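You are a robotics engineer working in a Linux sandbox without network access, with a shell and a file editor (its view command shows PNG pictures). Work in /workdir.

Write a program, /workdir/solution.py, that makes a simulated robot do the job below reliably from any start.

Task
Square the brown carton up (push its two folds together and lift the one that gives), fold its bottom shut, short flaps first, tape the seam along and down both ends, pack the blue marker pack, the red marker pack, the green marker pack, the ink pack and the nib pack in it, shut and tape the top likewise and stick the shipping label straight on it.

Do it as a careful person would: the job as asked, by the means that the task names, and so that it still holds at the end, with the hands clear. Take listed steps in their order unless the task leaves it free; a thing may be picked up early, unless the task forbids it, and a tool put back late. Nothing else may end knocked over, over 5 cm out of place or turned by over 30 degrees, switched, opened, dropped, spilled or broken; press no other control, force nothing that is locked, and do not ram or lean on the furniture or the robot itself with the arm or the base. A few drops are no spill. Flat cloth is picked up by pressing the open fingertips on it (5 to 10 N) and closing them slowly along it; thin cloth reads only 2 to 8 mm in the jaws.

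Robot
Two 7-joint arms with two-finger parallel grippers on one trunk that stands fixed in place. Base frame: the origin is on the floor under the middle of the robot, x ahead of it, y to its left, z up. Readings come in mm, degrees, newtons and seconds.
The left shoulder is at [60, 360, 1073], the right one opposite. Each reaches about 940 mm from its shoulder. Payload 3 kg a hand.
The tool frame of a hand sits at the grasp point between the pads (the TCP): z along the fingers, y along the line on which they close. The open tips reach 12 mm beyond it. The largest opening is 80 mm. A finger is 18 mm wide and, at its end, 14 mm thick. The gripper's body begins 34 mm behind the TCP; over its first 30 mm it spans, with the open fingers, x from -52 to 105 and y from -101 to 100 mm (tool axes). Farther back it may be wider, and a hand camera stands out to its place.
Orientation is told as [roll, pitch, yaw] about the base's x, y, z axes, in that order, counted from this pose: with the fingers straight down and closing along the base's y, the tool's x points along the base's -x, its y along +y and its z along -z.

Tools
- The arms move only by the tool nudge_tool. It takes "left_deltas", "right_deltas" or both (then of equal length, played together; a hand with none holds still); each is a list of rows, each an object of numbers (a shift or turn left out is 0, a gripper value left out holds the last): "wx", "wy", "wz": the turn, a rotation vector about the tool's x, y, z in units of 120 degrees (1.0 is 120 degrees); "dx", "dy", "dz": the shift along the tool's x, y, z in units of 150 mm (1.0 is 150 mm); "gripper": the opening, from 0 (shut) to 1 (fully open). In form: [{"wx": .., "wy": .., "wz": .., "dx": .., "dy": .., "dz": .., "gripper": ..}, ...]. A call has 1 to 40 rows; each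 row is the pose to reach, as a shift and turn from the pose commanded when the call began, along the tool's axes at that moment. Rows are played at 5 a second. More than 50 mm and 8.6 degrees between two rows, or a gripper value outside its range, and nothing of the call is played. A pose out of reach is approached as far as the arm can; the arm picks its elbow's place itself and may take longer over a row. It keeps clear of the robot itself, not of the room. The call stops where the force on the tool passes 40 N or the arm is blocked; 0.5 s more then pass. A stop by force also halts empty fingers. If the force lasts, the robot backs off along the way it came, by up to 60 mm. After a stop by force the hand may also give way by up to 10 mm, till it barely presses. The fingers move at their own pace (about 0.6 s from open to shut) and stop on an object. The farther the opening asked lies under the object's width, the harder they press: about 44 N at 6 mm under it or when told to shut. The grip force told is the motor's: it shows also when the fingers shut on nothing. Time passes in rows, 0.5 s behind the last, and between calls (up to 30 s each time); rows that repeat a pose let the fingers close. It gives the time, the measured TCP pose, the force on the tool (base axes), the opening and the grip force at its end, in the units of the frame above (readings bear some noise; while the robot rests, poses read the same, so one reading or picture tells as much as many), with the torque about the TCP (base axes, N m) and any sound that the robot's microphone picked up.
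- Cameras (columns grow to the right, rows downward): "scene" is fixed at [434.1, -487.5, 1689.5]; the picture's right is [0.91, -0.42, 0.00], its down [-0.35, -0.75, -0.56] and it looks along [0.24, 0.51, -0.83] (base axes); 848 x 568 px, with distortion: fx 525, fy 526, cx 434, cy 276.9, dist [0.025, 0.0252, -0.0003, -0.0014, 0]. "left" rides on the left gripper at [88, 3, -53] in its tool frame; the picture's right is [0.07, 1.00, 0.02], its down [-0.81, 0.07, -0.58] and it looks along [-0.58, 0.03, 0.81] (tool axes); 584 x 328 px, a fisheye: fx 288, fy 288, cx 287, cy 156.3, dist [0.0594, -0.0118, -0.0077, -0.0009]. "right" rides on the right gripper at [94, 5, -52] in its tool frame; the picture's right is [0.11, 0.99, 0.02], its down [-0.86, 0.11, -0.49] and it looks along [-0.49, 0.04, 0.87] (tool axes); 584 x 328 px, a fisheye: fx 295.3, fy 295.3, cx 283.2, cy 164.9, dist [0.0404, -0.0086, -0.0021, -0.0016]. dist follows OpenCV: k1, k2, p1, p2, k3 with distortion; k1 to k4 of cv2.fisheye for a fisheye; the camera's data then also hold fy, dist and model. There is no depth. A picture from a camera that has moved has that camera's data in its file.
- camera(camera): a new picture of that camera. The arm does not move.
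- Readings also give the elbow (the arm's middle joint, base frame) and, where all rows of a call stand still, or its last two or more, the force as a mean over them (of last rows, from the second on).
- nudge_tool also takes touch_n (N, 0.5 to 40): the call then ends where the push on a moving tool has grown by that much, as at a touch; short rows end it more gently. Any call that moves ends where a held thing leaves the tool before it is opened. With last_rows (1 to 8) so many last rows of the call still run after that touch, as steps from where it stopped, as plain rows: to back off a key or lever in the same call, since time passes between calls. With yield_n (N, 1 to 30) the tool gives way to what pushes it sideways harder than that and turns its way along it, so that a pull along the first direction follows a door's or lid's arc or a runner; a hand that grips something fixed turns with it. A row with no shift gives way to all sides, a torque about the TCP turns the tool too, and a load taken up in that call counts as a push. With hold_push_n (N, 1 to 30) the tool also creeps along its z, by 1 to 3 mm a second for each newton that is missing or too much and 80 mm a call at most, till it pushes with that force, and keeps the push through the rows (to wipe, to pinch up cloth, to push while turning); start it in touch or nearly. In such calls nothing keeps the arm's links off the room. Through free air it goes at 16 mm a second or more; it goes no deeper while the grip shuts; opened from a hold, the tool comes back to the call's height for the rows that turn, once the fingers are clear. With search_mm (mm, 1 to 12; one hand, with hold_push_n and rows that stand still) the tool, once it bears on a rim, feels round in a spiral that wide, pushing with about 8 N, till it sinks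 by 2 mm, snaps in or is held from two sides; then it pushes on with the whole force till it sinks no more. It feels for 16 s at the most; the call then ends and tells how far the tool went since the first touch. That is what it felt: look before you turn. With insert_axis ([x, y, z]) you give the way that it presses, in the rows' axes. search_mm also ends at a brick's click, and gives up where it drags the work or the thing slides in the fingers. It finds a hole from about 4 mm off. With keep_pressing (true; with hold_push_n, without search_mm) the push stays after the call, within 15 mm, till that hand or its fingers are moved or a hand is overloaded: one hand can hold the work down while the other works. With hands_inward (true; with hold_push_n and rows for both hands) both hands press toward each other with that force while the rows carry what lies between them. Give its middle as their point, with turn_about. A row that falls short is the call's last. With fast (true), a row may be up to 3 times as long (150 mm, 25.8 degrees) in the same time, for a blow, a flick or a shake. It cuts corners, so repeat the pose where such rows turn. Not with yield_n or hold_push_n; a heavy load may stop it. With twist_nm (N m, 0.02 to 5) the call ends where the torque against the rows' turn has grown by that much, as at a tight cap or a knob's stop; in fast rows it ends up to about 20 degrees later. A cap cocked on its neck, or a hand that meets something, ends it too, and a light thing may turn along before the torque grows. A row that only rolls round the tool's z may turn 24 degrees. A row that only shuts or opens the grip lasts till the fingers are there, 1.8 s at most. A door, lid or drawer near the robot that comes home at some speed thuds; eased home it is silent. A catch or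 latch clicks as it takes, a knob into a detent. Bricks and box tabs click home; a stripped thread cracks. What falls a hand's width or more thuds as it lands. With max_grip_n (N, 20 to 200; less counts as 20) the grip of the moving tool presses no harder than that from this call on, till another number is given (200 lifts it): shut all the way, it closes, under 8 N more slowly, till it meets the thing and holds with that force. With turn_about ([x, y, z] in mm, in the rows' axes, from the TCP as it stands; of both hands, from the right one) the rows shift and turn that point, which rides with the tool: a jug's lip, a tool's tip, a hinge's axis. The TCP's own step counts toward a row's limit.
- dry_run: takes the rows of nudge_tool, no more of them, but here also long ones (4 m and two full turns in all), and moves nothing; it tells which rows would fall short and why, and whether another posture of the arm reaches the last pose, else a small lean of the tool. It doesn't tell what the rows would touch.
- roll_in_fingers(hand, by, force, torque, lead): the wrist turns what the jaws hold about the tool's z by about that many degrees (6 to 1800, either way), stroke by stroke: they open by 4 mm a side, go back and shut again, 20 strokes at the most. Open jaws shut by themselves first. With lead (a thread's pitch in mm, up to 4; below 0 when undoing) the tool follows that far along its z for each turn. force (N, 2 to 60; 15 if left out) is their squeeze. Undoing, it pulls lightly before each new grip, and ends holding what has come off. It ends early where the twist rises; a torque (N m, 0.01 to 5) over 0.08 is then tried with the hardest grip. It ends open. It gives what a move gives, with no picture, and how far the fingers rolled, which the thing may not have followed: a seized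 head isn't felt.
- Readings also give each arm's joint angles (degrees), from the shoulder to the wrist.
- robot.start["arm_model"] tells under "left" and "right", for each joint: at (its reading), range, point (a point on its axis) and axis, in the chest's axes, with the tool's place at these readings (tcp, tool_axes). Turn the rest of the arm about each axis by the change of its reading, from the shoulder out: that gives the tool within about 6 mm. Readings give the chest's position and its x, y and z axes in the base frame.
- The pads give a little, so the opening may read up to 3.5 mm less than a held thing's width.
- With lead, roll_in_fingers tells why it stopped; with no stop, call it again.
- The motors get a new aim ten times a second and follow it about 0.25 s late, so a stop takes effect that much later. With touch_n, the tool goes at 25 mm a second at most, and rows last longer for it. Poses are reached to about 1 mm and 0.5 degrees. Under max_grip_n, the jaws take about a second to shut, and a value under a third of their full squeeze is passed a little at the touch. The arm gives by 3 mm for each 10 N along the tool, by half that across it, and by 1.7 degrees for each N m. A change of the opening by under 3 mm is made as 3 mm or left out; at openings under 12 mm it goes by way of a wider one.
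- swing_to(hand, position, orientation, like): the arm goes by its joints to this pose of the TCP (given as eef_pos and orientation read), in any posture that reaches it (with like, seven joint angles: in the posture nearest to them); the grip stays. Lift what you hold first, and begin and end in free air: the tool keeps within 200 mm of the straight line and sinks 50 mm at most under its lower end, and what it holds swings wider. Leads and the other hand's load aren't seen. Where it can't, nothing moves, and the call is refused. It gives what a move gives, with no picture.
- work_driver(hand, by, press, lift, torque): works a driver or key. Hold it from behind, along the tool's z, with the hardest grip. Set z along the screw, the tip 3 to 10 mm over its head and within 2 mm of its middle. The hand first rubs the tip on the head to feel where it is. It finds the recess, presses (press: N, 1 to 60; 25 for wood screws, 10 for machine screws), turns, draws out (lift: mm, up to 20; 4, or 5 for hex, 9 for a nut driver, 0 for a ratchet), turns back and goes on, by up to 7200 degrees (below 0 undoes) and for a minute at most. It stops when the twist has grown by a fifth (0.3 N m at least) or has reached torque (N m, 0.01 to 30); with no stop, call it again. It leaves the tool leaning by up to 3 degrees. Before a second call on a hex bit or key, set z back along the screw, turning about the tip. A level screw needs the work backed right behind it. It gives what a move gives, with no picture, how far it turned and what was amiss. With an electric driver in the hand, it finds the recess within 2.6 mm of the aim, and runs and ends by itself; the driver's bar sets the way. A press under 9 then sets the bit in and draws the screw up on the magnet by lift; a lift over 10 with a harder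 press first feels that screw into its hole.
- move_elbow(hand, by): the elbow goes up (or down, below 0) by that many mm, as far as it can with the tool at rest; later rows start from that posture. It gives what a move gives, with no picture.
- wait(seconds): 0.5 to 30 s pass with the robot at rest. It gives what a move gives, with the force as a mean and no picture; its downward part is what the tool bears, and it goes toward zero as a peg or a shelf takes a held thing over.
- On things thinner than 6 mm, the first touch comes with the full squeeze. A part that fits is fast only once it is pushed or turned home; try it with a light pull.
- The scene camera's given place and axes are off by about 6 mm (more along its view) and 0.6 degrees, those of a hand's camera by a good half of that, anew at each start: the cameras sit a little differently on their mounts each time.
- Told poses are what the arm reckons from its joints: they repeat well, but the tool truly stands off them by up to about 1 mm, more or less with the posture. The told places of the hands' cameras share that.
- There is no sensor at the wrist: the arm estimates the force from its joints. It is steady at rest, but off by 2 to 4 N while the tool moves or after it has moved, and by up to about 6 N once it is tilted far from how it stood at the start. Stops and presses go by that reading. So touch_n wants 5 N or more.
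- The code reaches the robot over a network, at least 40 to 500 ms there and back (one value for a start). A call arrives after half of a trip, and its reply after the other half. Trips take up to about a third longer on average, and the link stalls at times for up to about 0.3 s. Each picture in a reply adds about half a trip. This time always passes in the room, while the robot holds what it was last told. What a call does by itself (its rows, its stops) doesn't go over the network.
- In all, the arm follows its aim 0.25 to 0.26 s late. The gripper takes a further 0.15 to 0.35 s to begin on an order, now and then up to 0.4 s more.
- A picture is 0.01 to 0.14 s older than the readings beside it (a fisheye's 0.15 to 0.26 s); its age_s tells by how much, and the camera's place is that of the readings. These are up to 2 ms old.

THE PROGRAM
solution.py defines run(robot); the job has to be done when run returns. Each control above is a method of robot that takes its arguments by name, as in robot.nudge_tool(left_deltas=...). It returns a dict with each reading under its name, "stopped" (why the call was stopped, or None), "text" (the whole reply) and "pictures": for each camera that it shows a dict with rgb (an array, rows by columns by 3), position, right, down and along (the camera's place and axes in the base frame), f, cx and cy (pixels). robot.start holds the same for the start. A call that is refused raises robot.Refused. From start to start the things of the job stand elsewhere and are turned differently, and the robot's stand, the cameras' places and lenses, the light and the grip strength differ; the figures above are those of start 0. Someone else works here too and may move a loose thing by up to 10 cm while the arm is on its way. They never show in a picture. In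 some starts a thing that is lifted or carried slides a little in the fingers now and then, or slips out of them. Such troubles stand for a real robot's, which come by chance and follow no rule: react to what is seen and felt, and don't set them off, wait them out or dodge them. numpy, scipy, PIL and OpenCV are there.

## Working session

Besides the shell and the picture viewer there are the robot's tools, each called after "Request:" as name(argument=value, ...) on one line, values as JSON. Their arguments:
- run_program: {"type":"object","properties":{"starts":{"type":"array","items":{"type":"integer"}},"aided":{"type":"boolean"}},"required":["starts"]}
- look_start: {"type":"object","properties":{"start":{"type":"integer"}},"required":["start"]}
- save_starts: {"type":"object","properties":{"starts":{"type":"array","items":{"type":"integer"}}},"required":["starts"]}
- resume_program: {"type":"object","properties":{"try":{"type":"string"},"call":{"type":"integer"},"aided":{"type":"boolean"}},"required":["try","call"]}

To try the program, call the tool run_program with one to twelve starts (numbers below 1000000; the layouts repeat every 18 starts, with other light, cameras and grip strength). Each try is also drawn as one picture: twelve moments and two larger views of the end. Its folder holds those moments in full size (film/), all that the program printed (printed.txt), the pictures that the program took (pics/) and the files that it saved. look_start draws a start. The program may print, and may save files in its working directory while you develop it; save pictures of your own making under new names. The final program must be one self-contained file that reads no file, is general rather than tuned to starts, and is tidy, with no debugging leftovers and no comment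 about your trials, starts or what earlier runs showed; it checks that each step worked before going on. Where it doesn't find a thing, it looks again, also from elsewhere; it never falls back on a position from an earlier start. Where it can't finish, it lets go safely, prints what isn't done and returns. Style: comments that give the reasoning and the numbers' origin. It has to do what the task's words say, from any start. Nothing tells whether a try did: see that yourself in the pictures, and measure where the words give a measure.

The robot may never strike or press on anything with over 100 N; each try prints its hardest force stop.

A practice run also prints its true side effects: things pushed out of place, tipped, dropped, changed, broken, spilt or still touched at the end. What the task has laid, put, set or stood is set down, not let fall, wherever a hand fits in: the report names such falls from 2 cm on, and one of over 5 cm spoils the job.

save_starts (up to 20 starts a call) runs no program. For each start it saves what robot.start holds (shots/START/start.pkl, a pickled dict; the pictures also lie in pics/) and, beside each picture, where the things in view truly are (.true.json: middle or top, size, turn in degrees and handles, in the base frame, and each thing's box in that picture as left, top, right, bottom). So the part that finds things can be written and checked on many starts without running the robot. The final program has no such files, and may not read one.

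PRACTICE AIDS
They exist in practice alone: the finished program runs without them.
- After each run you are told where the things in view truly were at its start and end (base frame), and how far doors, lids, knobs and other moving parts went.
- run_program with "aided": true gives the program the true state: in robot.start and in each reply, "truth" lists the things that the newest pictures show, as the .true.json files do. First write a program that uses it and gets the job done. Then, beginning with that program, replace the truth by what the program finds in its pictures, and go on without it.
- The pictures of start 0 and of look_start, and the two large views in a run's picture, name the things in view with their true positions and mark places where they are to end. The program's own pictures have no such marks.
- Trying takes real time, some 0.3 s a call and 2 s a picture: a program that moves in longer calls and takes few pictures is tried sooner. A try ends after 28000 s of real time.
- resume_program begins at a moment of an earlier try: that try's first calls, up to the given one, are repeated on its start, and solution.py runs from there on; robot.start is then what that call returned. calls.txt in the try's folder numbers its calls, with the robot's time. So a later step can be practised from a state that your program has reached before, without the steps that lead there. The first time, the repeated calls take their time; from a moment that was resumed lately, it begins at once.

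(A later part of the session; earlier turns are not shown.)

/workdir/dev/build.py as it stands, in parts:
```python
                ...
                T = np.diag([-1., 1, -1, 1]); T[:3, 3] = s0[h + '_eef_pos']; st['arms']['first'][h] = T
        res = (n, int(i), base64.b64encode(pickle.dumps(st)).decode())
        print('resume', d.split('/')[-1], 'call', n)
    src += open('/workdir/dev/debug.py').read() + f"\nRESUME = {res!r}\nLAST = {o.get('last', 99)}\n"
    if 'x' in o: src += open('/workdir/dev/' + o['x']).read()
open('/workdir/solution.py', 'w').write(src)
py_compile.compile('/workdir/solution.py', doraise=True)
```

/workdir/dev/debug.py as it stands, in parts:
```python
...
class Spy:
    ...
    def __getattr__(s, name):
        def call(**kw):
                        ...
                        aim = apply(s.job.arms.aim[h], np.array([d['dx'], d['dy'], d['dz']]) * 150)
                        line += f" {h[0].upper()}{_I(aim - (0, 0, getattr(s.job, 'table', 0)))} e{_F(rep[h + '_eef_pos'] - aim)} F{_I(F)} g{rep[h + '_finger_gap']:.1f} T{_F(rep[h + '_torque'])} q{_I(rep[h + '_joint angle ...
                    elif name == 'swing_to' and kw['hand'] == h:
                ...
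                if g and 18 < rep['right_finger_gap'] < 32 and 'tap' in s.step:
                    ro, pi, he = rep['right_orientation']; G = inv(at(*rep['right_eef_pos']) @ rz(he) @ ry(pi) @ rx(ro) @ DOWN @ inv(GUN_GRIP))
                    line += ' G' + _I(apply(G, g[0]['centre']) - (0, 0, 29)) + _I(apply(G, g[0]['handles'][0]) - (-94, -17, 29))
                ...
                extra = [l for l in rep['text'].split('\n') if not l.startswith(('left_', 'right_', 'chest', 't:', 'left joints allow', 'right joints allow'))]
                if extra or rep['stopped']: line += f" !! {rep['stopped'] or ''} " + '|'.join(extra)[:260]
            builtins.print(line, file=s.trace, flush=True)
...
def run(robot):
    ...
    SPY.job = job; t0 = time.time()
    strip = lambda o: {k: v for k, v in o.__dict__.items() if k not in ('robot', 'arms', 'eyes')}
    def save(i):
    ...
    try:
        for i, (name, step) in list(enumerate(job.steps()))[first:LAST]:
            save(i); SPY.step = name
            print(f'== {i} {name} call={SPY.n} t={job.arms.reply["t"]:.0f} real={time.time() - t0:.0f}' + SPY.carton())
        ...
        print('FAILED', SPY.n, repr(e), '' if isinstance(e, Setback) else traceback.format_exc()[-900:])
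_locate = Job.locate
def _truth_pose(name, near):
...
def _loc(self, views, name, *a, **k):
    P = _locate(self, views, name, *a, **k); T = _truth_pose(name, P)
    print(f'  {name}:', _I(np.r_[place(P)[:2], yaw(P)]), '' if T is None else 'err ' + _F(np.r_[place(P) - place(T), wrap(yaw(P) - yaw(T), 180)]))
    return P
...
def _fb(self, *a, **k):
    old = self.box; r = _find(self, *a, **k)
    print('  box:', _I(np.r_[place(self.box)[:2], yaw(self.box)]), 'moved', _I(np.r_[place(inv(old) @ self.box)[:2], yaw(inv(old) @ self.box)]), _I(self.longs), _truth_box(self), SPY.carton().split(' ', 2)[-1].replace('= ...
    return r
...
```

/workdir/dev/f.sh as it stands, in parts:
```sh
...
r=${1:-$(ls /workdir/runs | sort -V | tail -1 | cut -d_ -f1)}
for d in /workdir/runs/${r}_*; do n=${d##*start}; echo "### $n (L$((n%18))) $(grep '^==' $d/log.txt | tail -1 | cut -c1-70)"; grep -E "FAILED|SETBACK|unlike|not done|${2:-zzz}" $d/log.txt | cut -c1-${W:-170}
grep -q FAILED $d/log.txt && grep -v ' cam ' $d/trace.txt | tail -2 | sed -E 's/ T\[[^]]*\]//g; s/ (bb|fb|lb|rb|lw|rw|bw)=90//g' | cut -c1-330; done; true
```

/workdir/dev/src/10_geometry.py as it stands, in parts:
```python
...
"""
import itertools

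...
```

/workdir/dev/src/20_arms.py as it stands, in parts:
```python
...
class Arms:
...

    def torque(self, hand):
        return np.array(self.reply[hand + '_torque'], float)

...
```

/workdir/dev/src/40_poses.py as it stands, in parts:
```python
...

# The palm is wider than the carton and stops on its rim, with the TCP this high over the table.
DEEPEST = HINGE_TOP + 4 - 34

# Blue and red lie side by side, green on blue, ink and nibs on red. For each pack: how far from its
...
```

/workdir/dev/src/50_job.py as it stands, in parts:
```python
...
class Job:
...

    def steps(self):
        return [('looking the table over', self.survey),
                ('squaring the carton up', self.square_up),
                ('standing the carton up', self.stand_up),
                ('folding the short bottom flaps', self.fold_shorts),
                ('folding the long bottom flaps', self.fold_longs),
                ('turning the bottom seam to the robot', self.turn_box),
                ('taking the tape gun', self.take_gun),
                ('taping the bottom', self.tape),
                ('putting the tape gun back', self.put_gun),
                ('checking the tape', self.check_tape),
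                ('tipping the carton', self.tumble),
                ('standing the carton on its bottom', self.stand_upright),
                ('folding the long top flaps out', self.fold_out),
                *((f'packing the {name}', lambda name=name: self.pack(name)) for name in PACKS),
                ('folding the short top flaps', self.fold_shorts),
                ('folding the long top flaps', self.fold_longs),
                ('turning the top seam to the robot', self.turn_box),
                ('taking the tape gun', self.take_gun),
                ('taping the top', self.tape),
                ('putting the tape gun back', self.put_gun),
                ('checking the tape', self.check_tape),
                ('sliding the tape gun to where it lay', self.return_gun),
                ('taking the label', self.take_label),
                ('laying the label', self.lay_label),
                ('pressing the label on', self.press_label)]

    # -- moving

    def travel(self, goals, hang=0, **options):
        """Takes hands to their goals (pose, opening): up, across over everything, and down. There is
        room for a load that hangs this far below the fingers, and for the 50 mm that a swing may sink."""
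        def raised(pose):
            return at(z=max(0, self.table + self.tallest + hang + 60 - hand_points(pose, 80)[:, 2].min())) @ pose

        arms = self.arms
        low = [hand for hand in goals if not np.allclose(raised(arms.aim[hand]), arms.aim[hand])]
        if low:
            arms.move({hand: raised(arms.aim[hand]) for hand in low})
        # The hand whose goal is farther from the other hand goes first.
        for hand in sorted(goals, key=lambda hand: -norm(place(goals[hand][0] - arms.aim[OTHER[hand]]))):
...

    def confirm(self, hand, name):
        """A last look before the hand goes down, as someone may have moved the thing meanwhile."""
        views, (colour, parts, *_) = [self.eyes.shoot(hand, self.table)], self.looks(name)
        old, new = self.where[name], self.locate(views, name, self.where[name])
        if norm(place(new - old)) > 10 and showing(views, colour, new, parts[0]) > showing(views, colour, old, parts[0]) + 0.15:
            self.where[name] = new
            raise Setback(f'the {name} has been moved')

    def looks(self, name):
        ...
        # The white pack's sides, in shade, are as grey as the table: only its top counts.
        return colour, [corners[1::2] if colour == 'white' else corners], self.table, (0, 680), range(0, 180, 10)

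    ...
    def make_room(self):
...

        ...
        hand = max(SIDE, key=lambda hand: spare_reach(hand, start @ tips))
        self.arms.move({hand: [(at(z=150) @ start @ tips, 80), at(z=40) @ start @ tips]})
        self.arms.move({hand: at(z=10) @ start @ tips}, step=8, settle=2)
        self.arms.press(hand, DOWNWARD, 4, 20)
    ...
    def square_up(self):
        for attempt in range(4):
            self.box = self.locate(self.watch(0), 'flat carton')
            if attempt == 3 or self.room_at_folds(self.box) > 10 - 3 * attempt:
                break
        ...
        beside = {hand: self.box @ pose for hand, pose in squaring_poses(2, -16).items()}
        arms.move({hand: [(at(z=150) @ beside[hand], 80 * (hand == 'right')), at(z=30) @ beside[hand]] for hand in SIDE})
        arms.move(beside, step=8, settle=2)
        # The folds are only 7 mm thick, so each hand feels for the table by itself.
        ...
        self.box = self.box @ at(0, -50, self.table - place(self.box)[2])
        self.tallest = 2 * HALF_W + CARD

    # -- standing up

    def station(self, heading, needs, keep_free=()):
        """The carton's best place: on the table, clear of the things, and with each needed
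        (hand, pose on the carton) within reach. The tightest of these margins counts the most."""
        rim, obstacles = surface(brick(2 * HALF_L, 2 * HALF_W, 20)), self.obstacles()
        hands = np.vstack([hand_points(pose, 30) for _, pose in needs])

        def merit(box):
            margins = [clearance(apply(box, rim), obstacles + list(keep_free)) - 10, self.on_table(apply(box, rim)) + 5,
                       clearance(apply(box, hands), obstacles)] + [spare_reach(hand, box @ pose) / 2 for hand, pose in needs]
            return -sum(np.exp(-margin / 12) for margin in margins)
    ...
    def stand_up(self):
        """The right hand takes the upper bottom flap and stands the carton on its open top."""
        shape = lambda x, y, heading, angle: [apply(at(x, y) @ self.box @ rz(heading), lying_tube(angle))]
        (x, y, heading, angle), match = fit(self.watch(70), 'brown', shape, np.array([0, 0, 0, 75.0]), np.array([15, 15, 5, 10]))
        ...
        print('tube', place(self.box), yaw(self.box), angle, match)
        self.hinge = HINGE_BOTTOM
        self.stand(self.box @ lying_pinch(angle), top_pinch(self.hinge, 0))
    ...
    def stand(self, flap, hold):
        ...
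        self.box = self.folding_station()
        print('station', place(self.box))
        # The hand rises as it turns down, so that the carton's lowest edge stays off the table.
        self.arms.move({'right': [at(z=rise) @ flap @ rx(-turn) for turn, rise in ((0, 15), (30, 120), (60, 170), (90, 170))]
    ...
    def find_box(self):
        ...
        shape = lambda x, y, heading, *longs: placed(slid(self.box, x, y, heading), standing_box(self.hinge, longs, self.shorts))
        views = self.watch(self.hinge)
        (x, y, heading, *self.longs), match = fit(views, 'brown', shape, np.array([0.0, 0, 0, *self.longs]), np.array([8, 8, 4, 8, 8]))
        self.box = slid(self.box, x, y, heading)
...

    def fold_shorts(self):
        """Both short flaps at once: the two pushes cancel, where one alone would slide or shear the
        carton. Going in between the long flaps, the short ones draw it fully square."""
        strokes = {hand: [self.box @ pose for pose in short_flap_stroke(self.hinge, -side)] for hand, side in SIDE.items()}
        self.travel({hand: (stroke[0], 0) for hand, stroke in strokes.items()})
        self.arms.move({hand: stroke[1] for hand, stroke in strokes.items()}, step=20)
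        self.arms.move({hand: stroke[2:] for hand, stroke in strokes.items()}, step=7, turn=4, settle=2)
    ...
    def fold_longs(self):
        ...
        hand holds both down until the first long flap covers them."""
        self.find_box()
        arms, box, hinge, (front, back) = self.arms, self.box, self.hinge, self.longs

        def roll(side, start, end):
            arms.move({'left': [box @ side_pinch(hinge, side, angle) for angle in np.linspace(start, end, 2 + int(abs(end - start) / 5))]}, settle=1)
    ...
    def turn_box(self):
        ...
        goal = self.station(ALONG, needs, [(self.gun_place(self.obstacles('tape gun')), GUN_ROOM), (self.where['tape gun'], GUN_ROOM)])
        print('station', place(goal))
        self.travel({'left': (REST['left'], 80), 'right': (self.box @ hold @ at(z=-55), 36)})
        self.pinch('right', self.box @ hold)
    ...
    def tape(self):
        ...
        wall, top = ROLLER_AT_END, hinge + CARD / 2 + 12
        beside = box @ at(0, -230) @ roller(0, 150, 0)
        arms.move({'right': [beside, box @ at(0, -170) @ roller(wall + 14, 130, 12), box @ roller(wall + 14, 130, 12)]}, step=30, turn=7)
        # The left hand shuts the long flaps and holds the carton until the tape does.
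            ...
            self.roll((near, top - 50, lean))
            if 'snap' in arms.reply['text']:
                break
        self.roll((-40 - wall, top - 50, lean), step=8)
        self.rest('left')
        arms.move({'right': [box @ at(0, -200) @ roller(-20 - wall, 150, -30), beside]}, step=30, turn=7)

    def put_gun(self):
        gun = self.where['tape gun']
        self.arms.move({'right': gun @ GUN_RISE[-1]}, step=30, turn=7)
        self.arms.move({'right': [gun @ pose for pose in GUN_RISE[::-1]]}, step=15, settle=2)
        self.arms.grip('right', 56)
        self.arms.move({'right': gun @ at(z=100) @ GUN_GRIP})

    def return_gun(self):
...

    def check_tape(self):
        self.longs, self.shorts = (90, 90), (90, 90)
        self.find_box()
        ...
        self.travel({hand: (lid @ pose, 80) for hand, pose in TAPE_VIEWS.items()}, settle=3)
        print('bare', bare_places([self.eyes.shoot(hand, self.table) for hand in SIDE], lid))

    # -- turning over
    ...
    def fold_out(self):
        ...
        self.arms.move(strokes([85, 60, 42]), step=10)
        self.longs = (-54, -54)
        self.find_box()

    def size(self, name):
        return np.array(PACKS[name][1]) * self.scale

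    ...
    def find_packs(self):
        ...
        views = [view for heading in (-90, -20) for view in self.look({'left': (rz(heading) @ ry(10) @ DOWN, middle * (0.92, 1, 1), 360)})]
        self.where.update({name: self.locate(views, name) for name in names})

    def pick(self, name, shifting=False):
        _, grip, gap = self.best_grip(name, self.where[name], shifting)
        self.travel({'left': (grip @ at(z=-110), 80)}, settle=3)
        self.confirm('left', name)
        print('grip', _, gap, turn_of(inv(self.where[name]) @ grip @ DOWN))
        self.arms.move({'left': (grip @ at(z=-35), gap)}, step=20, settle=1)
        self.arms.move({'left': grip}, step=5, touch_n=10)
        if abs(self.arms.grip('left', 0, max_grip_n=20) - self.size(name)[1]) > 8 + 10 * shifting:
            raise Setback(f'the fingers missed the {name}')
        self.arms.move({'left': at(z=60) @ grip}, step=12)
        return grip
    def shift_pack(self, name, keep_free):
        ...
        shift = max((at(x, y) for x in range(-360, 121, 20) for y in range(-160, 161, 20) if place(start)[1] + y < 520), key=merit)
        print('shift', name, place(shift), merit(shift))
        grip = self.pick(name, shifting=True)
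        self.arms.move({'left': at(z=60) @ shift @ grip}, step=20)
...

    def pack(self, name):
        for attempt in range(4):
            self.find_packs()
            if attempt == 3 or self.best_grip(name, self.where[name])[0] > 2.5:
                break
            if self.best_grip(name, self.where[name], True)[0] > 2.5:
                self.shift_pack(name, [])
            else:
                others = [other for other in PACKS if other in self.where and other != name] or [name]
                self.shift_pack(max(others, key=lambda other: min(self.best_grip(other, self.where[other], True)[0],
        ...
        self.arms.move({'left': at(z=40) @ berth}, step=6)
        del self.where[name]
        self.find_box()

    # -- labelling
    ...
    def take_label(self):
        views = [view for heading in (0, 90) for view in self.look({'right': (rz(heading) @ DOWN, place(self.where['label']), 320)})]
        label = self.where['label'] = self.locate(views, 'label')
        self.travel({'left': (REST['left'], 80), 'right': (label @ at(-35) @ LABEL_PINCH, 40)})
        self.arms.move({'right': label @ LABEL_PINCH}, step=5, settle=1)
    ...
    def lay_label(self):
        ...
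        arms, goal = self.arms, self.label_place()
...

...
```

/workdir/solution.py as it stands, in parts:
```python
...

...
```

```bash
cd /workdir && python3 - <<'E'
p='dev/src/50_job.py'; s=open(p).read()
a=s.index("    def steps(self):"); b=s.index("    # -- moving")
s=s[:a]+'''    def steps(self):
        def shutting(side):
            return [(f'folding the short {side} flaps', self.fold_shorts), (f'folding the long {side} flaps', self.fold_longs),
                    (f'turning the {side} seam to the robot', self.turn_box), (f'taping the {side}', self.tape_seam)]

        return [('looking the table over', self.survey), ('squaring the carton up', self.square_up),
                ('standing the carton up', self.stand_up), *shutting('bottom'), ('tipping the carton', self.tumble),
                ('standing the carton on its bottom', self.stand_upright), ('folding the long top flaps out', self.fold_out),
                *((f'packing the {name}', lambda name=name: self.pack(name)) for name in PACKS), *shutting('top'),
                ('sliding the tape gun to where it lay', self.return_gun), ('laying the label on', self.lay_label),
                ('pressing the label down', self.press_label), ('taking the hands away', lambda: self.rest(*SIDE))]

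    def work(self):
        steps = self.steps()
        while steps and any(self.attempt(*steps[0]) for _ in range(3)):
            del steps[0]
        if steps:
            print('not done:', ', '.join(name for name, _ in steps))

    def attempt(self, name, step):
        """Every step begins with a look and ends with a check, so it can simply be tried again."""
        try:
            step()
            return True
        except (Setback, self.arms.robot.Refused) as trouble:
            print(f'{name}: {trouble}')
        for hand in SIDE:
            with contextlib.suppress(Setback, self.arms.robot.Refused):
                self.back_off(hand)
        return False

    def back_off(self, hand):
        """Lowers what the hand holds until it stands on something, lets go and withdraws."""
        arms = self.arms
        if arms.holds(hand):
            with contextlib.suppress(Setback):  # the touch that ends this move is what is wanted
                arms.move({hand: at(z=self.table - place(arms.aim[hand])[2]) @ arms.aim[hand]}, step=10, touch_n=7)
        self.let_go(hand, arms.gap(hand) + 8)
        self.rest(hand)

'''+s[b:]
s=s.replace('''def run(robot):
    job = Job(robot)
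    for name, step in job.steps():
        step()
''','''def run(robot):
    Job(robot).work()
''')
# squaring: confirm + check
s=s.replace("""        arms.move({hand: [(at(z=150) @ beside[hand], 80 * (hand == 'right')), at(z=30) @ beside[hand]] for hand in SIDE})
""","""        self.travel({hand: (at(z=170) @ beside[hand], 80) for hand in SIDE}, settle=3)
        self.confirm('flat carton', *SIDE)
        arms.move({hand: (at(z=30) @ beside[hand], 80 * (hand == 'right')) for hand in SIDE}, step=25)
""")
s=s.replace("""        self.arms.move({hand: [(at(z=150) @ start @ tips, 80), at(z=40) @ start @ tips]})
""","""        self.travel({OTHER[hand]: (REST[OTHER[hand]], 80), hand: (at(z=200) @ start @ tips, 80)}, settle=3)
        self.confirm('flat carton', hand)
        self.arms.move({hand: at(z=40) @ start @ tips})
""")
s=s.replace("            self.box = self.locate(self.watch(0), 'flat carton')\n","            self.box = self.locate(self.watch(0), 'flat carton')\n")
s=s.replace('''    def confirm(self, hand, name):
        """A last look before the hand goes down, as someone may have moved the thing meanwhile."""
        views, (colour, parts, *_) = [self.eyes.shoot(hand, self.table)], self.looks(name)
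        old, new = self.where[name], self.locate(views, name, self.where[name])
        if norm(place(new - old)) > 10 and showing(views, colour, new, parts[0]) > showing(views, colour, old, parts[0]) + 0.15:
            self.where[name] = new
            raise Setback(f'the {name} has been moved')
''','''    def confirm(self, name, *hands):
        """A last look before the hand goes down, as someone may have moved the thing meanwhile."""
        views, (colour, parts, *_) = [self.eyes.shoot(hand, self.table) for hand in hands], self.looks(name)
        old = self.where.get(name, self.box)
        new, outline = self.locate(views, name, old), np.vstack(parts)
        if norm(place(new - old)) > 10 and showing(views, colour, new, outline) > showing(views, colour, old, outline) + 0.1:
            raise Setback(f'the {name} has been moved')
''')
s=s.replace("self.confirm('left', name)","self.confirm(name, 'left')")
s=s.replace("""        self.tallest = 2 * HALF_W + CARD

""","""        self.tallest = 2 * HALF_W + CARD
        self.find_tube()

    def find_tube(self):
        \"\"\"Measures where the lying carton is, and tells how steeply its walls stand.\"\"\"
        shape = lambda x, y, heading, angle: [apply(slid(self.box, x, y, heading), lying_tube(angle))]
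        (x, y, heading, angle), match = fit(self.watch(70), 'brown', shape, np.array([0, 0, 0, 75.0]), np.array([15, 15, 5, 10]))
        if match < 0.75 or not 60 < angle < 110:
            raise Setback('the carton does not lie open')
        self.box = slid(self.box, x, y, heading)
        return angle

""")
a=s.index("        shape = lambda x, y, heading, angle: [apply(at(x, y) @ self.box"); b=s.index("        self.hinge = HINGE_BOTTOM")
s=s[:a]+"        angle = self.find_tube()\n"+s[b:]
s=s.replace("        print('station', place(self.box))\n","").replace("        print('station', place(goal))\n","")
a=s.index("        views = self.watch(self.hinge)\n"); b=s.index("    def fold_shorts(self):")
s=s[:a]+'''        for spread in (8, 20, 30):
            (x, y, heading, *longs), match = fit(self.watch(self.hinge), 'brown', shape, np.array([0.0, 0, 0, *self.longs]),
                                                 np.array([spread, spread, spread / 2, 8, 8]))
            self.box = slid(self.box, x, y, heading)
            if match > 0.7 and np.hypot(x, y) < 30:
                self.longs = longs
                return
        raise Setback('the carton does not stand as it should')

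'''+s[b:]
# taping as one step
s=s.replace('''    def put_gun(self):
        gun = self.where['tape gun']
        self.arms.move({'right': gun @ GUN_RISE[-1]}, step=30, turn=7)
''','''    def put_gun(self):
        """From wherever the taping ended: up off the carton, aside, and down as it was taken up."""
        gun, now = self.where['tape gun'], self.arms.aim['right']
        self.rest('left')
        clear = at(z=max(0, self.table + self.hinge + 240 - place(now)[2])) @ now
        self.arms.move({'right': [clear, at(*-200 * self.box[:3, 1]) @ clear, self.box @ GUN_ASIDE, gun @ GUN_RISE[-1]]}, step=25, turn=7)
''')
s=s.replace("""        self.rest('left')
        arms.move({'right': [box @ at(0, -200) @ roller(-20 - wall, 150, -30), beside]}, step=30, turn=7)
""","""        self.roll((-30 - wall, top - 20, -15), step=15)
        if not cut:
            raise Setback('the tape was not cut')
""")
s=s.replace("            if 'snap' in arms.reply['text']:\n","            if cut := 'snap' in arms.reply['text']:\n")
s=s.replace("        beside = box @ at(0, -230) @ roller(0, 150, 0)\n","").replace("[beside, box @ at(0, -170)","[box @ GUN_ASIDE, box @ at(0, -170)")
s=s.replace('''    def check_tape(self):
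''','''    def tape_seam(self):
        try:
            self.take_gun()
            self.tape()
        finally:
            if self.arms.holds('right'):
                self.put_gun()
''')
s=s.replace("""        print('bare', bare_places([self.eyes.shoot(hand, self.table) for hand in SIDE], lid))
""","""        if bare_places([self.eyes.shoot(hand, self.table) for hand in SIDE], lid):
            raise Setback('the tape has a gap')
""")
# packs
s=s.replace("""        self.where.update({name: self.locate(views, name) for name in names})
""","""        try:
            self.where.update({name: self.locate(views, name) for name in names})
        except Setback:
            views += self.look_in() + self.watch(0)
            self.where.update({name: self.locate(views, name) for name in names})

    def look_in(self):
        return self.look({'left': (rz(-60) @ ry(15) @ DOWN, place(self.box), 400), 'right': (rz(45) @ DOWN, place(self.box), 700)})[:1]

    def in_box(self, pose):
        return all(abs(place(inv(self.box) @ pose)[:2]) < (HALF_L - 20, HALF_W - 10))
""")
s=s.replace("""            self.find_packs()
            if attempt == 3""","""            self.find_packs()
            if self.in_box(self.where[name]):
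                return
            if attempt == 3""")
s=s.replace("    def pack(self, name):\n        for attempt","    def stow(self, name):\n        for attempt")
s=s.replace("""        del self.where[name]
        self.find_box()
""","""
    def pack(self, name):
        self.find_box()
        self.rest('right')
        self.stow(name)
        if not self.in_box(self.locate(self.look_in(), name, self.box)):
            raise Setback(f'the {name} is not in the carton')
        del self.where[name]
""")
s=s.replace(", 400), 'right': (rz(45) @ DOWN, place(self.box), 700)})[:1]",", 400)})")
s=s.replace("            views += self.look_in() + self.watch(0)\n","            views += self.look_in() + self.watch(0, ['left'])\n")
s=s.replace("""        self.longs = (-54, -54)
        self.find_box()
""","""        self.longs = (-54, -54)
        self.find_box()
        if max(self.longs) > -30:
            raise Setback('a long flap is still upright')
""")
s=s.replace('''the short ones draw it fully square."""
''','''the short ones draw it fully square."""
        if self.hinge == HINGE_TOP:
            self.find_box()
''')
s=s.replace("        print('grip', _, gap, turn_of(inv(self.where[name]) @ grip @ DOWN))\n","").replace("        print('shift', name, place(shift), merit(shift))\n","").replace("        print('label', x, y, heading, match)\n","")
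s=s.replace("""        arms, goal = self.arms, self.label_place()
        self.travel({'right': (goal @ at(18""","""        self.find_box()
        self.take_label()
        arms, goal = self.arms, self.label_place()
        self.travel({'right': (goal @ at(18""")
s=s.replace("""        label = self.where['label'] = self.locate(views, 'label')
""","""        label = self.where['label'] = self.locate(views, 'label')
""")
s=s.replace("self.table, (0, 680), range(0, 180, 10)","self.table, (min(place(self.box)[1] - 90, 0), 700), range(0, 180, 10)")
open(p,'w').write(s)
p='dev/src/40_poses.py'; s=open(p).read()
s=s.replace('''

# The palm is wider than the carton and stops''','''

GUN_ASIDE = at(0, -230) @ roller(0, 150, 0)

# The palm is wider than the carton and stops''')
open(p,'w').write(s)
p='dev/src/10_geometry.py'; s=open(p).read()
s=s.replace("import itertools","import contextlib\nimport itertools")
open(p,'w').write(s)
p='dev/src/20_arms.py'; s=open(p).read()
s=s.replace('''    def torque(self''','''    def holds(self, hand):
        return self.reply[hand + '_grip_force'] > 8 and self.gap(hand) > 0.8

    def torque(self''')
open(p,'w').write(s)

p='dev/debug.py'; s=open(p).read()
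a=s.index("    try:\n        for i, (name, step) in list("); b=s.index("_locate = Job.locate")
s=s[:a]+'''    job.__dict__.setdefault('gun_home', [])
    def wrap_step(i, name, step):
        tries = []
        def go():
            if not tries: save(i)
            tries.append(1); SPY.step = name; print('==', i, name, f'call={SPY.n} t={job.arms.reply["t"]:.0f} real={time.time() - t0:.0f}' + SPY.carton())
            try: step()
            except (Setback, SPY.Refused) as e:
                print('SETBACK', i, SPY.n, str(e)[:200])
                if STOP: raise SystemError
                raise
            finally:
                if SPY.heard: print('  heard', SPY.heard); SPY.heard = ''
            save(i + 1)
        return name, go
    todo = [wrap_step(i, *x) for i, x in enumerate(job.steps())][first:LAST]
    job.steps = lambda: todo
    try:
        job.work()
        print(f'== end call={SPY.n} t={job.arms.reply["t"]:.0f} real={time.time() - t0:.0f}' + SPY.label() + SPY.carton())
        if 'extra' in globals(): extra(job)
    except Exception as e:
        print('FAILED', SPY.n, repr(e), '' if isinstance(e, (Setback, SystemError)) else traceback.format_exc()[-900:])
_fit = fit
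def fit(*a):
    global MATCH
    r = _fit(*a); MATCH = round(float(r[1]), 2); return r
'''+s[b:]
s=s.replace("_I(np.r_[place(P)[:2], yaw(P)]), ''","_I(np.r_[place(P)[:2], yaw(P)]), f'm{MATCH}', sys._getframe(1).f_code.co_name, ''").replace("_I(self.longs), _truth_box","_I(self.longs), f'm{MATCH}', _truth_box")
s=s.replace("                if extra or rep['stopped']:","                odd = [l for l in extra if not l.startswith('heard')]\n                if odd: print('  NOTE', s.n, where[:2], odd[0][:150])\n                if extra or rep['stopped']:")
open(p,'w').write(s)
p='dev/build.py'; s=open(p).read()
s=s.replace("LAST = {o.get('last', 99)}\\n","LAST = {o.get('last', 99)}\\nSTOP = {o.get('stop', 0)}\\n").replace("res = (n, int(i),","res = (n, int(o.get('as', i)),")
open(p,'w').write(s)
E
sed -i 's/FAILED|SETBACK|unlike/FAILED|SETBACK|NOTE|unlike/' dev/f.sh
python3 dev/build.py && python3 -m pyflakes dev/sol.py; python3 - <<'E'
import sys; sys.path.insert(0,'/workdir/dev')
from off import *
A=Arms(FakeRobot); Ey=Eyes(FakeRobot,A)
for p in (15,25,-15):
    P=Ey.viewpoint('left',rz(-60)@ry(p)@DOWN,np.array([640,0,740.]),400); print(p,place(P),place(P@Ey.mount['left']),spare_reach('left',P),hand_points(P,80)[:,2].min())
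E
```

```text
15 [ 604.4   68.7 1035.4] [ 565.8  133.9 1109.5] 113.28213007131262 1021.4650644377374
25 [ 630.6   23.3 1044.3] [ 599.    76.3 1130.5] 33.19936127250753 1029.6440039991496
-15 [535.7 187.6 957.2] [483.6 276.2 983.5] 333.2298783485795 943.2343342457738
python3.13: No module named pyflakes
```

```bash
cd /workdir && sed -i "s/(rz(-60) @ ry(15) @ DOWN, place(self.box), 400)/(rz(-75) @ ry(22) @ DOWN, place(self.box), 400)/" dev/src/50_job.py && python3 dev/build.py
```

```text
(no output)
```

Request:
run_program(starts=[93,100,103,105], aided=true)

```text
start 93: the program ran to its end; ended at 0 s after 0 calls; force stops 0; side effects: none; picture: runs/076_start93/film.png
truly, at the start (base frame, mm): brown carton middle [716.0, 184.0, 734.0], turned -79.0 degrees; marker pack middle [692.0, 416.0, 743.0], turned 86.0 degrees; brown carton inside top [672.0, 175.0, 811.0], turned -79.0 degrees; marker pack middle [795.0, 394.0, 743.0], turned 87.0 degrees; marker pack middle [594.0, 438.0, 743.0], turned -84.0 degrees; ink pack middle [865.0, 401.0, 751.0], turned 88.0 degrees; nib pack middle [723.0, 552.0, 751.0], turned 121.0 degrees; shipping label middle [790.0, -374.0, 807.0], turned -77.0 degrees; brown carton back bottom flap middle [659.0, 19.0, 743.0], turned to 0.0 degrees (shut 90.0, open 0.0); brown carton right bottom flap middle [669.0, -14.0, 736.0], turned to -0.0 degrees (shut 90.0, open 0.0); brown carton front bottom flap middle [629.0, 166.0, 734.0], turned to 0.0 degrees (shut 90.0, open 0.0); brown carton back wall middle [746.0, 37.0, 743.0], turned to 178.0 degrees (shut 90.0, open 0.0); brown carton left bottom flap middle [626.0, 201.0, 740.0], turned to 0.0 degrees (shut 90.0, open 0.0); red tape gun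 middle [787.0, -216.0, 761.0], turned 36.0 degrees
truly, at the end (base frame, mm): brown carton middle [716.0, 184.0, 734.0], turned -79.0 degrees; marker pack middle [692.0, 416.0, 743.0], turned 86.0 degrees; brown carton inside top [672.0, 175.0, 811.0], turned -79.0 degrees; marker pack middle [795.0, 394.0, 743.0], turned 87.0 degrees; marker pack middle [594.0, 438.0, 743.0], turned -84.0 degrees; ink pack middle [865.0, 401.0, 751.0], turned 88.0 degrees; nib pack middle [723.0, 552.0, 751.0], turned 121.0 degrees; shipping label middle [790.0, -374.0, 807.0], turned -77.0 degrees; brown carton back bottom flap middle [659.0, 19.0, 743.0], turned to 0.0 degrees (shut 90.0, open 0.0); brown carton right bottom flap middle [669.0, -14.0, 736.0], turned to -0.0 degrees (shut 90.0, open 0.0); brown carton front bottom flap middle [629.0, 166.0, 734.0], turned to 0.0 degrees (shut 90.0, open 0.0); brown carton back wall middle [746.0, 37.0, 743.0], turned to 178.0 degrees (shut 90.0, open 0.0); brown carton left bottom flap middle [626.0, 201.0, 740.0], turned to 0.0 degrees (shut 90.0, open 0.0); red tape gun middle [787.0, -216.0, 761.0], turned 36.0 degrees
truly, parts that move: brown carton back bottom flap turns from 90 (shut) to 0 (open) degrees: 0 at the start, 0 to 0 on the way, 0 at the end; brown carton right bottom flap turns from 90 (shut) to 0 (open) degrees: -0 at the start, -0 to -0 on the way, -0 at the end; brown carton front bottom flap turns from 90 (shut) to 0 (open) degrees: 0 at the start, 0 to 0 on the way, 0 at the end; brown carton back wall turns from 90 (shut) to 0 (open) degrees: 178 at the start, 178 to 178 on the way, 178 at the end; brown carton left bottom flap turns from 90 (shut) to 0 (open) degrees: 0 at the start, 0 to 0 on the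 way, 0 at the end

start 100: the program ran to its end; ended at 0 s after 0 calls; force stops 0; side effects: none; picture: runs/076_start100/film.png
truly, at the start (base frame, mm): brown carton middle [673.0, 153.0, 732.0], turned -84.0 degrees; marker pack middle [665.0, 398.0, 742.0], turned -103.0 degrees; brown carton inside top [628.0, 149.0, 809.0], turned -84.0 degrees; marker pack middle [765.0, 377.0, 742.0], turned -108.0 degrees; marker pack middle [846.0, 228.0, 742.0], turned -100.0 degrees; ink pack middle [938.0, 300.0, 752.0], turned -54.0 degrees; nib pack middle [903.0, 444.0, 752.0], turned -56.0 degrees; shipping label middle [754.0, -399.0, 806.0], turned -61.0 degrees; brown carton back bottom flap middle [599.0, -5.0, 741.0], turned to 0.0 degrees (shut 90.0, open 0.0); brown carton right bottom flap middle [607.0, -39.0, 735.0], turned to -0.0 degrees (shut 90.0, open 0.0); brown carton back wall middle [688.0, 4.0, 741.0], turned to 178.0 degrees (shut 90.0, open 0.0); brown carton right wall middle [691.0, -31.0, 735.0], turned to 2.0 degrees (shut 90.0, open 0.0); brown carton front bottom flap middle [584.0, 144.0, 732.0], turned to 0.0 degrees (shut 90.0, open 0.0); brown carton left bottom flap middle [585.0, 180.0, 739.0], turned to 0.0 degrees (shut 90.0, open 0.0); brown carton right top flap middle [776.0, -23.0, 735.0], turned to -0.0 degrees (shut 90.0, open 0.0); brown carton back top flap middle [776.0, 13.0, 741.0], turned to 0.0 degrees (shut 90.0, open 0.0)
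truly, at the end (base frame, mm): brown carton middle [673.0, 153.0, 732.0], turned -84.0 degrees; marker pack middle [665.0, 398.0, 742.0], turned -103.0 degrees; brown carton inside top [628.0, 149.0, 809.0], turned -84.0 degrees; marker pack middle [765.0, 377.0, 742.0], turned -108.0 degrees; marker pack middle [846.0, 228.0, 742.0], turned -100.0 degrees; ink pack middle [938.0, 300.0, 752.0], turned -54.0 degrees; nib pack middle [903.0, 444.0, 752.0], turned -56.0 degrees; shipping label middle [754.0, -399.0, 806.0], turned -61.0 degrees; brown carton back bottom flap middle [599.0, -5.0, 741.0], turned to 0.0 degrees (shut 90.0, open 0.0); brown carton right bottom flap middle [607.0, -39.0, 735.0], turned to -0.0 degrees (shut 90.0, open 0.0); brown carton back wall middle [688.0, 4.0, 741.0], turned to 178.0 degrees (shut 90.0, open 0.0); brown carton right wall middle [691.0, -31.0, 735.0], turned to 2.0 degrees (shut 90.0, open 0.0); brown carton front bottom flap middle [584.0, 144.0, 732.0], turned to 0.0 degrees (shut 90.0, open 0.0); brown carton left bottom flap middle [585.0, 180.0, 739.0], turned to 0.0 degrees (shut 90.0, open 0.0); brown carton right top flap middle [776.0, -23.0, 735.0], turned to -0.0 degrees (shut 90.0, open 0.0); brown carton back top flap middle [776.0, 13.0, 741.0], turned to 0.0 degrees (shut 90.0, open 0.0)
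truly, parts that move: brown carton back bottom flap turns from 90 (shut) to 0 (open) degrees: 0 at the start, 0 to 0 on the way, 0 at the end; brown carton right bottom flap turns from 90 (shut) to 0 (open) degrees: -0 at the start, -0 to -0 on the way, -0 at the end; brown carton back wall turns from 90 (shut) to 0 (open) degrees: 178 at the start, 178 to 178 on the way, 178 at the end; brown carton right wall turns from 90 (shut) to 0 (open) degrees: 2 at the start, 2 to 2 on the way, 2 at the end; brown carton front bottom flap turns from 90 (shut) to 0 (open) degrees: 0 at the start, 0 to 0 on the way, 0 at the end; brown carton left bottom flap turns from 90 (shut) to 0 (open) degrees: 0 at the start, 0 to 0 on the way, 0 at the end; brown carton right top flap turns from 90 (shut) to 0 (open) degrees: -0 at the start, -0 to -0 on the way, -0 at the end; brown carton back top flap turns from 90 (shut) to 0 (open) degrees: 0 at the start, 0 to 0 on the way, 0 at the end

start 103: the program ran to its end; ended at 0 s after 0 calls; force stops 0; side effects: none; picture: runs/076_start103/film.png
truly, at the start (base frame, mm): brown carton middle [665.0, 104.0, 733.0], turned -71.0 degrees; marker pack middle [777.0, 362.0, 742.0], turned 91.0 degrees; brown carton inside top [623.0, 90.0, 810.0], turned -71.0 degrees; marker pack middle [700.0, 340.0, 742.0], turned -83.0 degrees; marker pack middle [622.0, 376.0, 742.0], turned 94.0 degrees; ink pack middle [941.0, 374.0, 750.0], turned -127.0 degrees; nib pack middle [845.0, 386.0, 750.0], turned -80.0 degrees; shipping label middle [762.0, -413.0, 807.0], turned -93.0 degrees; brown carton back bottom flap middle [629.0, -66.0, 742.0], turned to 0.0 degrees (shut 90.0, open 0.0); brown carton front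 bottom flap middle [581.0, 76.0, 733.0], turned to 0.0 degrees (shut 90.0, open 0.0); brown carton left bottom flap middle [573.0, 110.0, 740.0], turned to 0.0 degrees (shut 90.0, open 0.0); brown carton back wall middle [713.0, -38.0, 742.0], turned to 178.0 degrees (shut 90.0, open 0.0); brown carton left wall middle [653.0, 138.0, 740.0], turned to 2.0 degrees (shut 90.0, open 0.0); red tape gun middle [732.0, -240.0, 761.0], turned 41.0 degrees; brown carton back top flap middle [797.0, -9.0, 742.0], turned to 0.0 degrees (shut 90.0, open 0.0); brown carton left top flap middle [734.0, 165.0, 740.0], turned to 0.0 degrees (shut 90.0, open 0.0)
truly, at the end (base frame, mm): brown carton middle [665.0, 104.0, 733.0], turned -71.0 degrees; marker pack middle [777.0, 362.0, 742.0], turned 91.0 degrees; brown carton inside top [623.0, 90.0, 810.0], turned -71.0 degrees; marker pack middle [700.0, 340.0, 742.0], turned -83.0 degrees; marker pack middle [622.0, 376.0, 742.0], turned 94.0 degrees; ink pack middle [941.0, 374.0, 750.0], turned -127.0 degrees; nib pack middle [845.0, 386.0, 750.0], turned -80.0 degrees; shipping label middle [762.0, -413.0, 807.0], turned -93.0 degrees; brown carton back bottom flap middle [629.0, -66.0, 742.0], turned to 0.0 degrees (shut 90.0, open 0.0); brown carton front bottom flap middle [581.0, 76.0, 733.0], turned to 0.0 degrees (shut 90.0, open 0.0); brown carton left bottom flap middle [573.0, 110.0, 740.0], turned to 0.0 degrees (shut 90.0, open 0.0); brown carton back wall middle [713.0, -38.0, 742.0], turned to 178.0 degrees (shut 90.0, open 0.0); brown carton left wall middle [653.0, 138.0, 740.0], turned to 2.0 degrees (shut 90.0, open 0.0); red tape gun middle [732.0, -240.0, 761.0], turned 41.0 degrees; brown carton back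 top flap middle [797.0, -9.0, 742.0], turned to 0.0 degrees (shut 90.0, open 0.0); brown carton left top flap middle [734.0, 165.0, 740.0], turned to 0.0 degrees (shut 90.0, open 0.0)
truly, parts that move: brown carton back bottom flap turns from 90 (shut) to 0 (open) degrees: 0 at the start, 0 to 0 on the way, 0 at the end; brown carton front bottom flap turns from 90 (shut) to 0 (open) degrees: 0 at the start, 0 to 0 on the way, 0 at the end; brown carton left bottom flap turns from 90 (shut) to 0 (open) degrees: 0 at the start, 0 to 0 on the way, 0 at the end; brown carton back wall turns from 90 (shut) to 0 (open) degrees: 178 at the start, 178 to 178 on the way, 178 at the end; brown carton left wall turns from 90 (shut) to 0 (open) degrees: 2 at the start, 2 to 2 on the way, 2 at the end; brown carton back top flap turns from 90 (shut) to 0 (open) degrees: 0 at the start, 0 to 0 on the way, 0 at the end; brown carton left top flap turns from 90 (shut) to 0 (open) degrees: 0 at the start, 0 to 0 on the way, 0 at the end

start 105: the program ran to its end; ended at 0 s after 0 calls; force stops 0; side effects: none; picture: runs/076_start105/film.png
truly, at the start (base frame, mm): brown carton middle [671.0, -29.0, 736.0], turned -89.0 degrees; marker pack middle [611.0, 265.0, 746.0], turned -92.0 degrees; brown carton inside top [627.0, -29.0, 813.0], turned -89.0 degrees; marker pack middle [695.0, 205.0, 746.0], turned -83.0 degrees; marker pack middle [767.0, 248.0, 746.0], turned -87.0 degrees; ink pack middle [890.0, 299.0, 756.0], turned -84.0 degrees; nib pack middle [872.0, 117.0, 756.0], turned -65.0 degrees; shipping label middle [733.0, -499.0, 810.0], turned -97.0 degrees; brown carton back bottom flap middle [584.0, -180.0, 745.0], turned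 to 0.0 degrees (shut 90.0, open 0.0); brown carton back wall middle [673.0, -179.0, 745.0], turned to 178.0 degrees (shut 90.0, open 0.0); brown carton back top flap middle [762.0, -177.0, 745.0], turned to 0.0 degrees (shut 90.0, open 0.0); brown carton front bottom flap middle [583.0, -30.0, 736.0], turned to 0.0 degrees (shut 90.0, open 0.0); brown carton left bottom flap middle [586.0, 5.0, 743.0], turned to 0.0 degrees (shut 90.0, open 0.0); brown carton left wall middle [671.0, 6.0, 743.0], turned to 2.0 degrees (shut 90.0, open 0.0); red tape gun middle [667.0, -356.0, 764.0], turned 0.0 degrees; brown carton front top flap middle [760.0, -28.0, 736.0], turned to 0.0 degrees (shut 90.0, open 0.0)
truly, at the end (base frame, mm): brown carton middle [671.0, -29.0, 736.0], turned -89.0 degrees; marker pack middle [611.0, 265.0, 746.0], turned -92.0 degrees; brown carton inside top [627.0, -29.0, 813.0], turned -89.0 degrees; marker pack middle [695.0, 205.0, 746.0], turned -83.0 degrees; marker pack middle [767.0, 248.0, 746.0], turned -87.0 degrees; ink pack middle [890.0, 299.0, 756.0], turned -84.0 degrees; nib pack middle [872.0, 117.0, 756.0], turned -65.0 degrees; shipping label middle [733.0, -499.0, 810.0], turned -97.0 degrees; brown carton back bottom flap middle [584.0, -180.0, 745.0], turned to 0.0 degrees (shut 90.0, open 0.0); brown carton back wall middle [673.0, -179.0, 745.0], turned to 178.0 degrees (shut 90.0, open 0.0); brown carton back top flap middle [762.0, -177.0, 745.0], turned to 0.0 degrees (shut 90.0, open 0.0); brown carton front bottom flap middle [583.0, -30.0, 736.0], turned to 0.0 degrees (shut 90.0, open 0.0); brown carton left bottom flap middle [586.0, 5.0, 743.0], turned to 0.0 degrees (shut 90.0, open 0.0); brown carton left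 wall middle [671.0, 6.0, 743.0], turned to 2.0 degrees (shut 90.0, open 0.0); red tape gun middle [667.0, -356.0, 764.0], turned 0.0 degrees; brown carton front top flap middle [760.0, -28.0, 736.0], turned to 0.0 degrees (shut 90.0, open 0.0)
truly, parts that move: brown carton back bottom flap turns from 90 (shut) to 0 (open) degrees: 0 at the start, 0 to 0 on the way, 0 at the end; brown carton back wall turns from 90 (shut) to 0 (open) degrees: 178 at the start, 178 to 178 on the way, 178 at the end; brown carton back top flap turns from 90 (shut) to 0 (open) degrees: 0 at the start, 0 to 0 on the way, 0 at the end; brown carton front bottom flap turns from 90 (shut) to 0 (open) degrees: 0 at the start, 0 to 0 on the way, 0 at the end; brown carton left bottom flap turns from 90 (shut) to 0 (open) degrees: 0 at the start, 0 to 0 on the way, 0 at the end; brown carton left wall turns from 90 (shut) to 0 (open) degrees: 2 at the start, 2 to 2 on the way, 2 at the end; brown carton front top flap turns from 90 (shut) to 0 (open) degrees: 0 at the start, 0 to 0 on the way, 0 at the end
```

```bash
cd /workdir; dev/f.sh 076 'heard'
```

```text
### 100 (L10) 
FAILED 0 AttributeError("Can't get local object 'run.<locals>.<lambda>'") st recent call last):
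### 103 (L13) 
FAILED 0 AttributeError("Can't get local object 'run.<locals>.<lambda>'") st recent call last):
### 105 (L15) 
FAILED 0 AttributeError("Can't get local object 'run.<locals>.<lambda>'") st recent call last):
### 93 (L3) 
FAILED 0 AttributeError("Can't get local object 'run.<locals>.<lambda>'") st recent call last):
```

```bash
cd /workdir && sed -i "s/if k not in ('robot', 'arms', 'eyes')}/if k not in ('robot', 'arms', 'eyes', 'steps')}/" dev/debug.py && cat > dev/smoke.py <<'E'
"""runs solution.py against a mock robot (perfect poses, stubbed vision) to catch coding errors"""
import sys, os, pickle, glob, numpy as np
os.makedirs('/tmp/smoke', exist_ok=True); os.chdir('/tmp/smoke'); sys.path.insert(0, '/workdir')
import solution as S
from solution import at, rz, inv, place, turned, DOWN, Rotation
J = pickle.load(open('/workdir/runs/075_start93/state1.pkl', 'rb'))[1]['job']
class R:
    class Refused(Exception): pass
    start = pickle.load(open('/workdir/shots/3/start.pkl', 'rb'))
    def __init__(s): s.r = dict(s.start); s.r['text'] = 'heard: snap'; s.r['stopped'] = None; s.p = {h: at(*s.start[h + '_eef_pos']) @ DOWN for h in S.SIDE}; s.n = 0
    def put(s, h, P):
        s.p[h] = P; s.r[h + '_eef_pos'] = list(place(P)); s.r[h + '_orientation'] = list(Rotation.from_matrix((P @ DOWN)[:3, :3]).as_euler('xyz', degrees=True))
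    def nudge_tool(s, **k):
        f = sys._getframe(); names = []
        while f: names.append(f.f_code.co_name); w = f.f_locals['self'].size(f.f_locals['name'])[1] if names[-1] == 'pick' else locals().get('w', 0); f = f.f_back
        for h in S.SIDE:
            if h + '_deltas' in k:
                d = k[h + '_deltas'][-1]; s.put(h, s.p[h] @ at(d['dx'] * 150, d['dy'] * 150, d['dz'] * 150) @ turned([d[c] * 120 for c in ('wx', 'wy', 'wz')]))
                for d in k[h + '_deltas']:
                    if 'gripper' in d:
                        held = w or (3.2 if 'pinch' in names else 22 if 'grip_gun' in names else 0)
                        s.r[h + '_finger_gap'] = max(80 * d['gripper'], held); s.r[h + '_grip_force'] = 40 * (d['gripper'] == 0)
        return dict(s.r)
    def swing_to(s, hand, position, orientation, like):
        P = at(*position); P[:3, :3] = Rotation.from_euler('xyz', orientation, degrees=True).as_matrix(); s.put(hand, P @ DOWN); s.r[hand + '_joint angles'] = like; return dict(s.r)
    def camera(s, camera): return dict(s.r)
S.fit = lambda v, c, shape, g, sp: (shape(*g), (g, 0.9))[1]; S.MATCH = 0
S.mount_errors = lambda *a: {h: at() for h in S.SIDE}; S.near_edge = lambda *a: J['edge']; S.bare_places = lambda *a: 0; S.showing = lambda *a: -1
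def search(*a):
    n = sys._getframe(1).f_locals['name']; job = sys._getframe(1).f_locals['self']; f = sys._getframe(2)
    P = job.box if 'pack' in (f.f_code.co_name, f.f_back.f_code.co_name) else job.where.get(n, J['where'].get(n, job.box if job.box is not None else J['box']))
    return (*place(P)[:2], S.yaw(P))
S.search = search; S.Arms.press = lambda *a: None; S.Job.meet_end = lambda s, e, *a: e * 115
S.run(R())
if os.path.exists('log.txt') and hasattr(S, 'Spy'): os.system("grep -A12 -E 'FAILED|SETBACK|== end' log.txt | cut -c1-200 | head -30")
E
python3 dev/build.py && time python3 dev/smoke.py
```

```text
== end call=564 t=0 real=11
real	0m11.780s
user	0m11.764s
sys	0m0.178s
```

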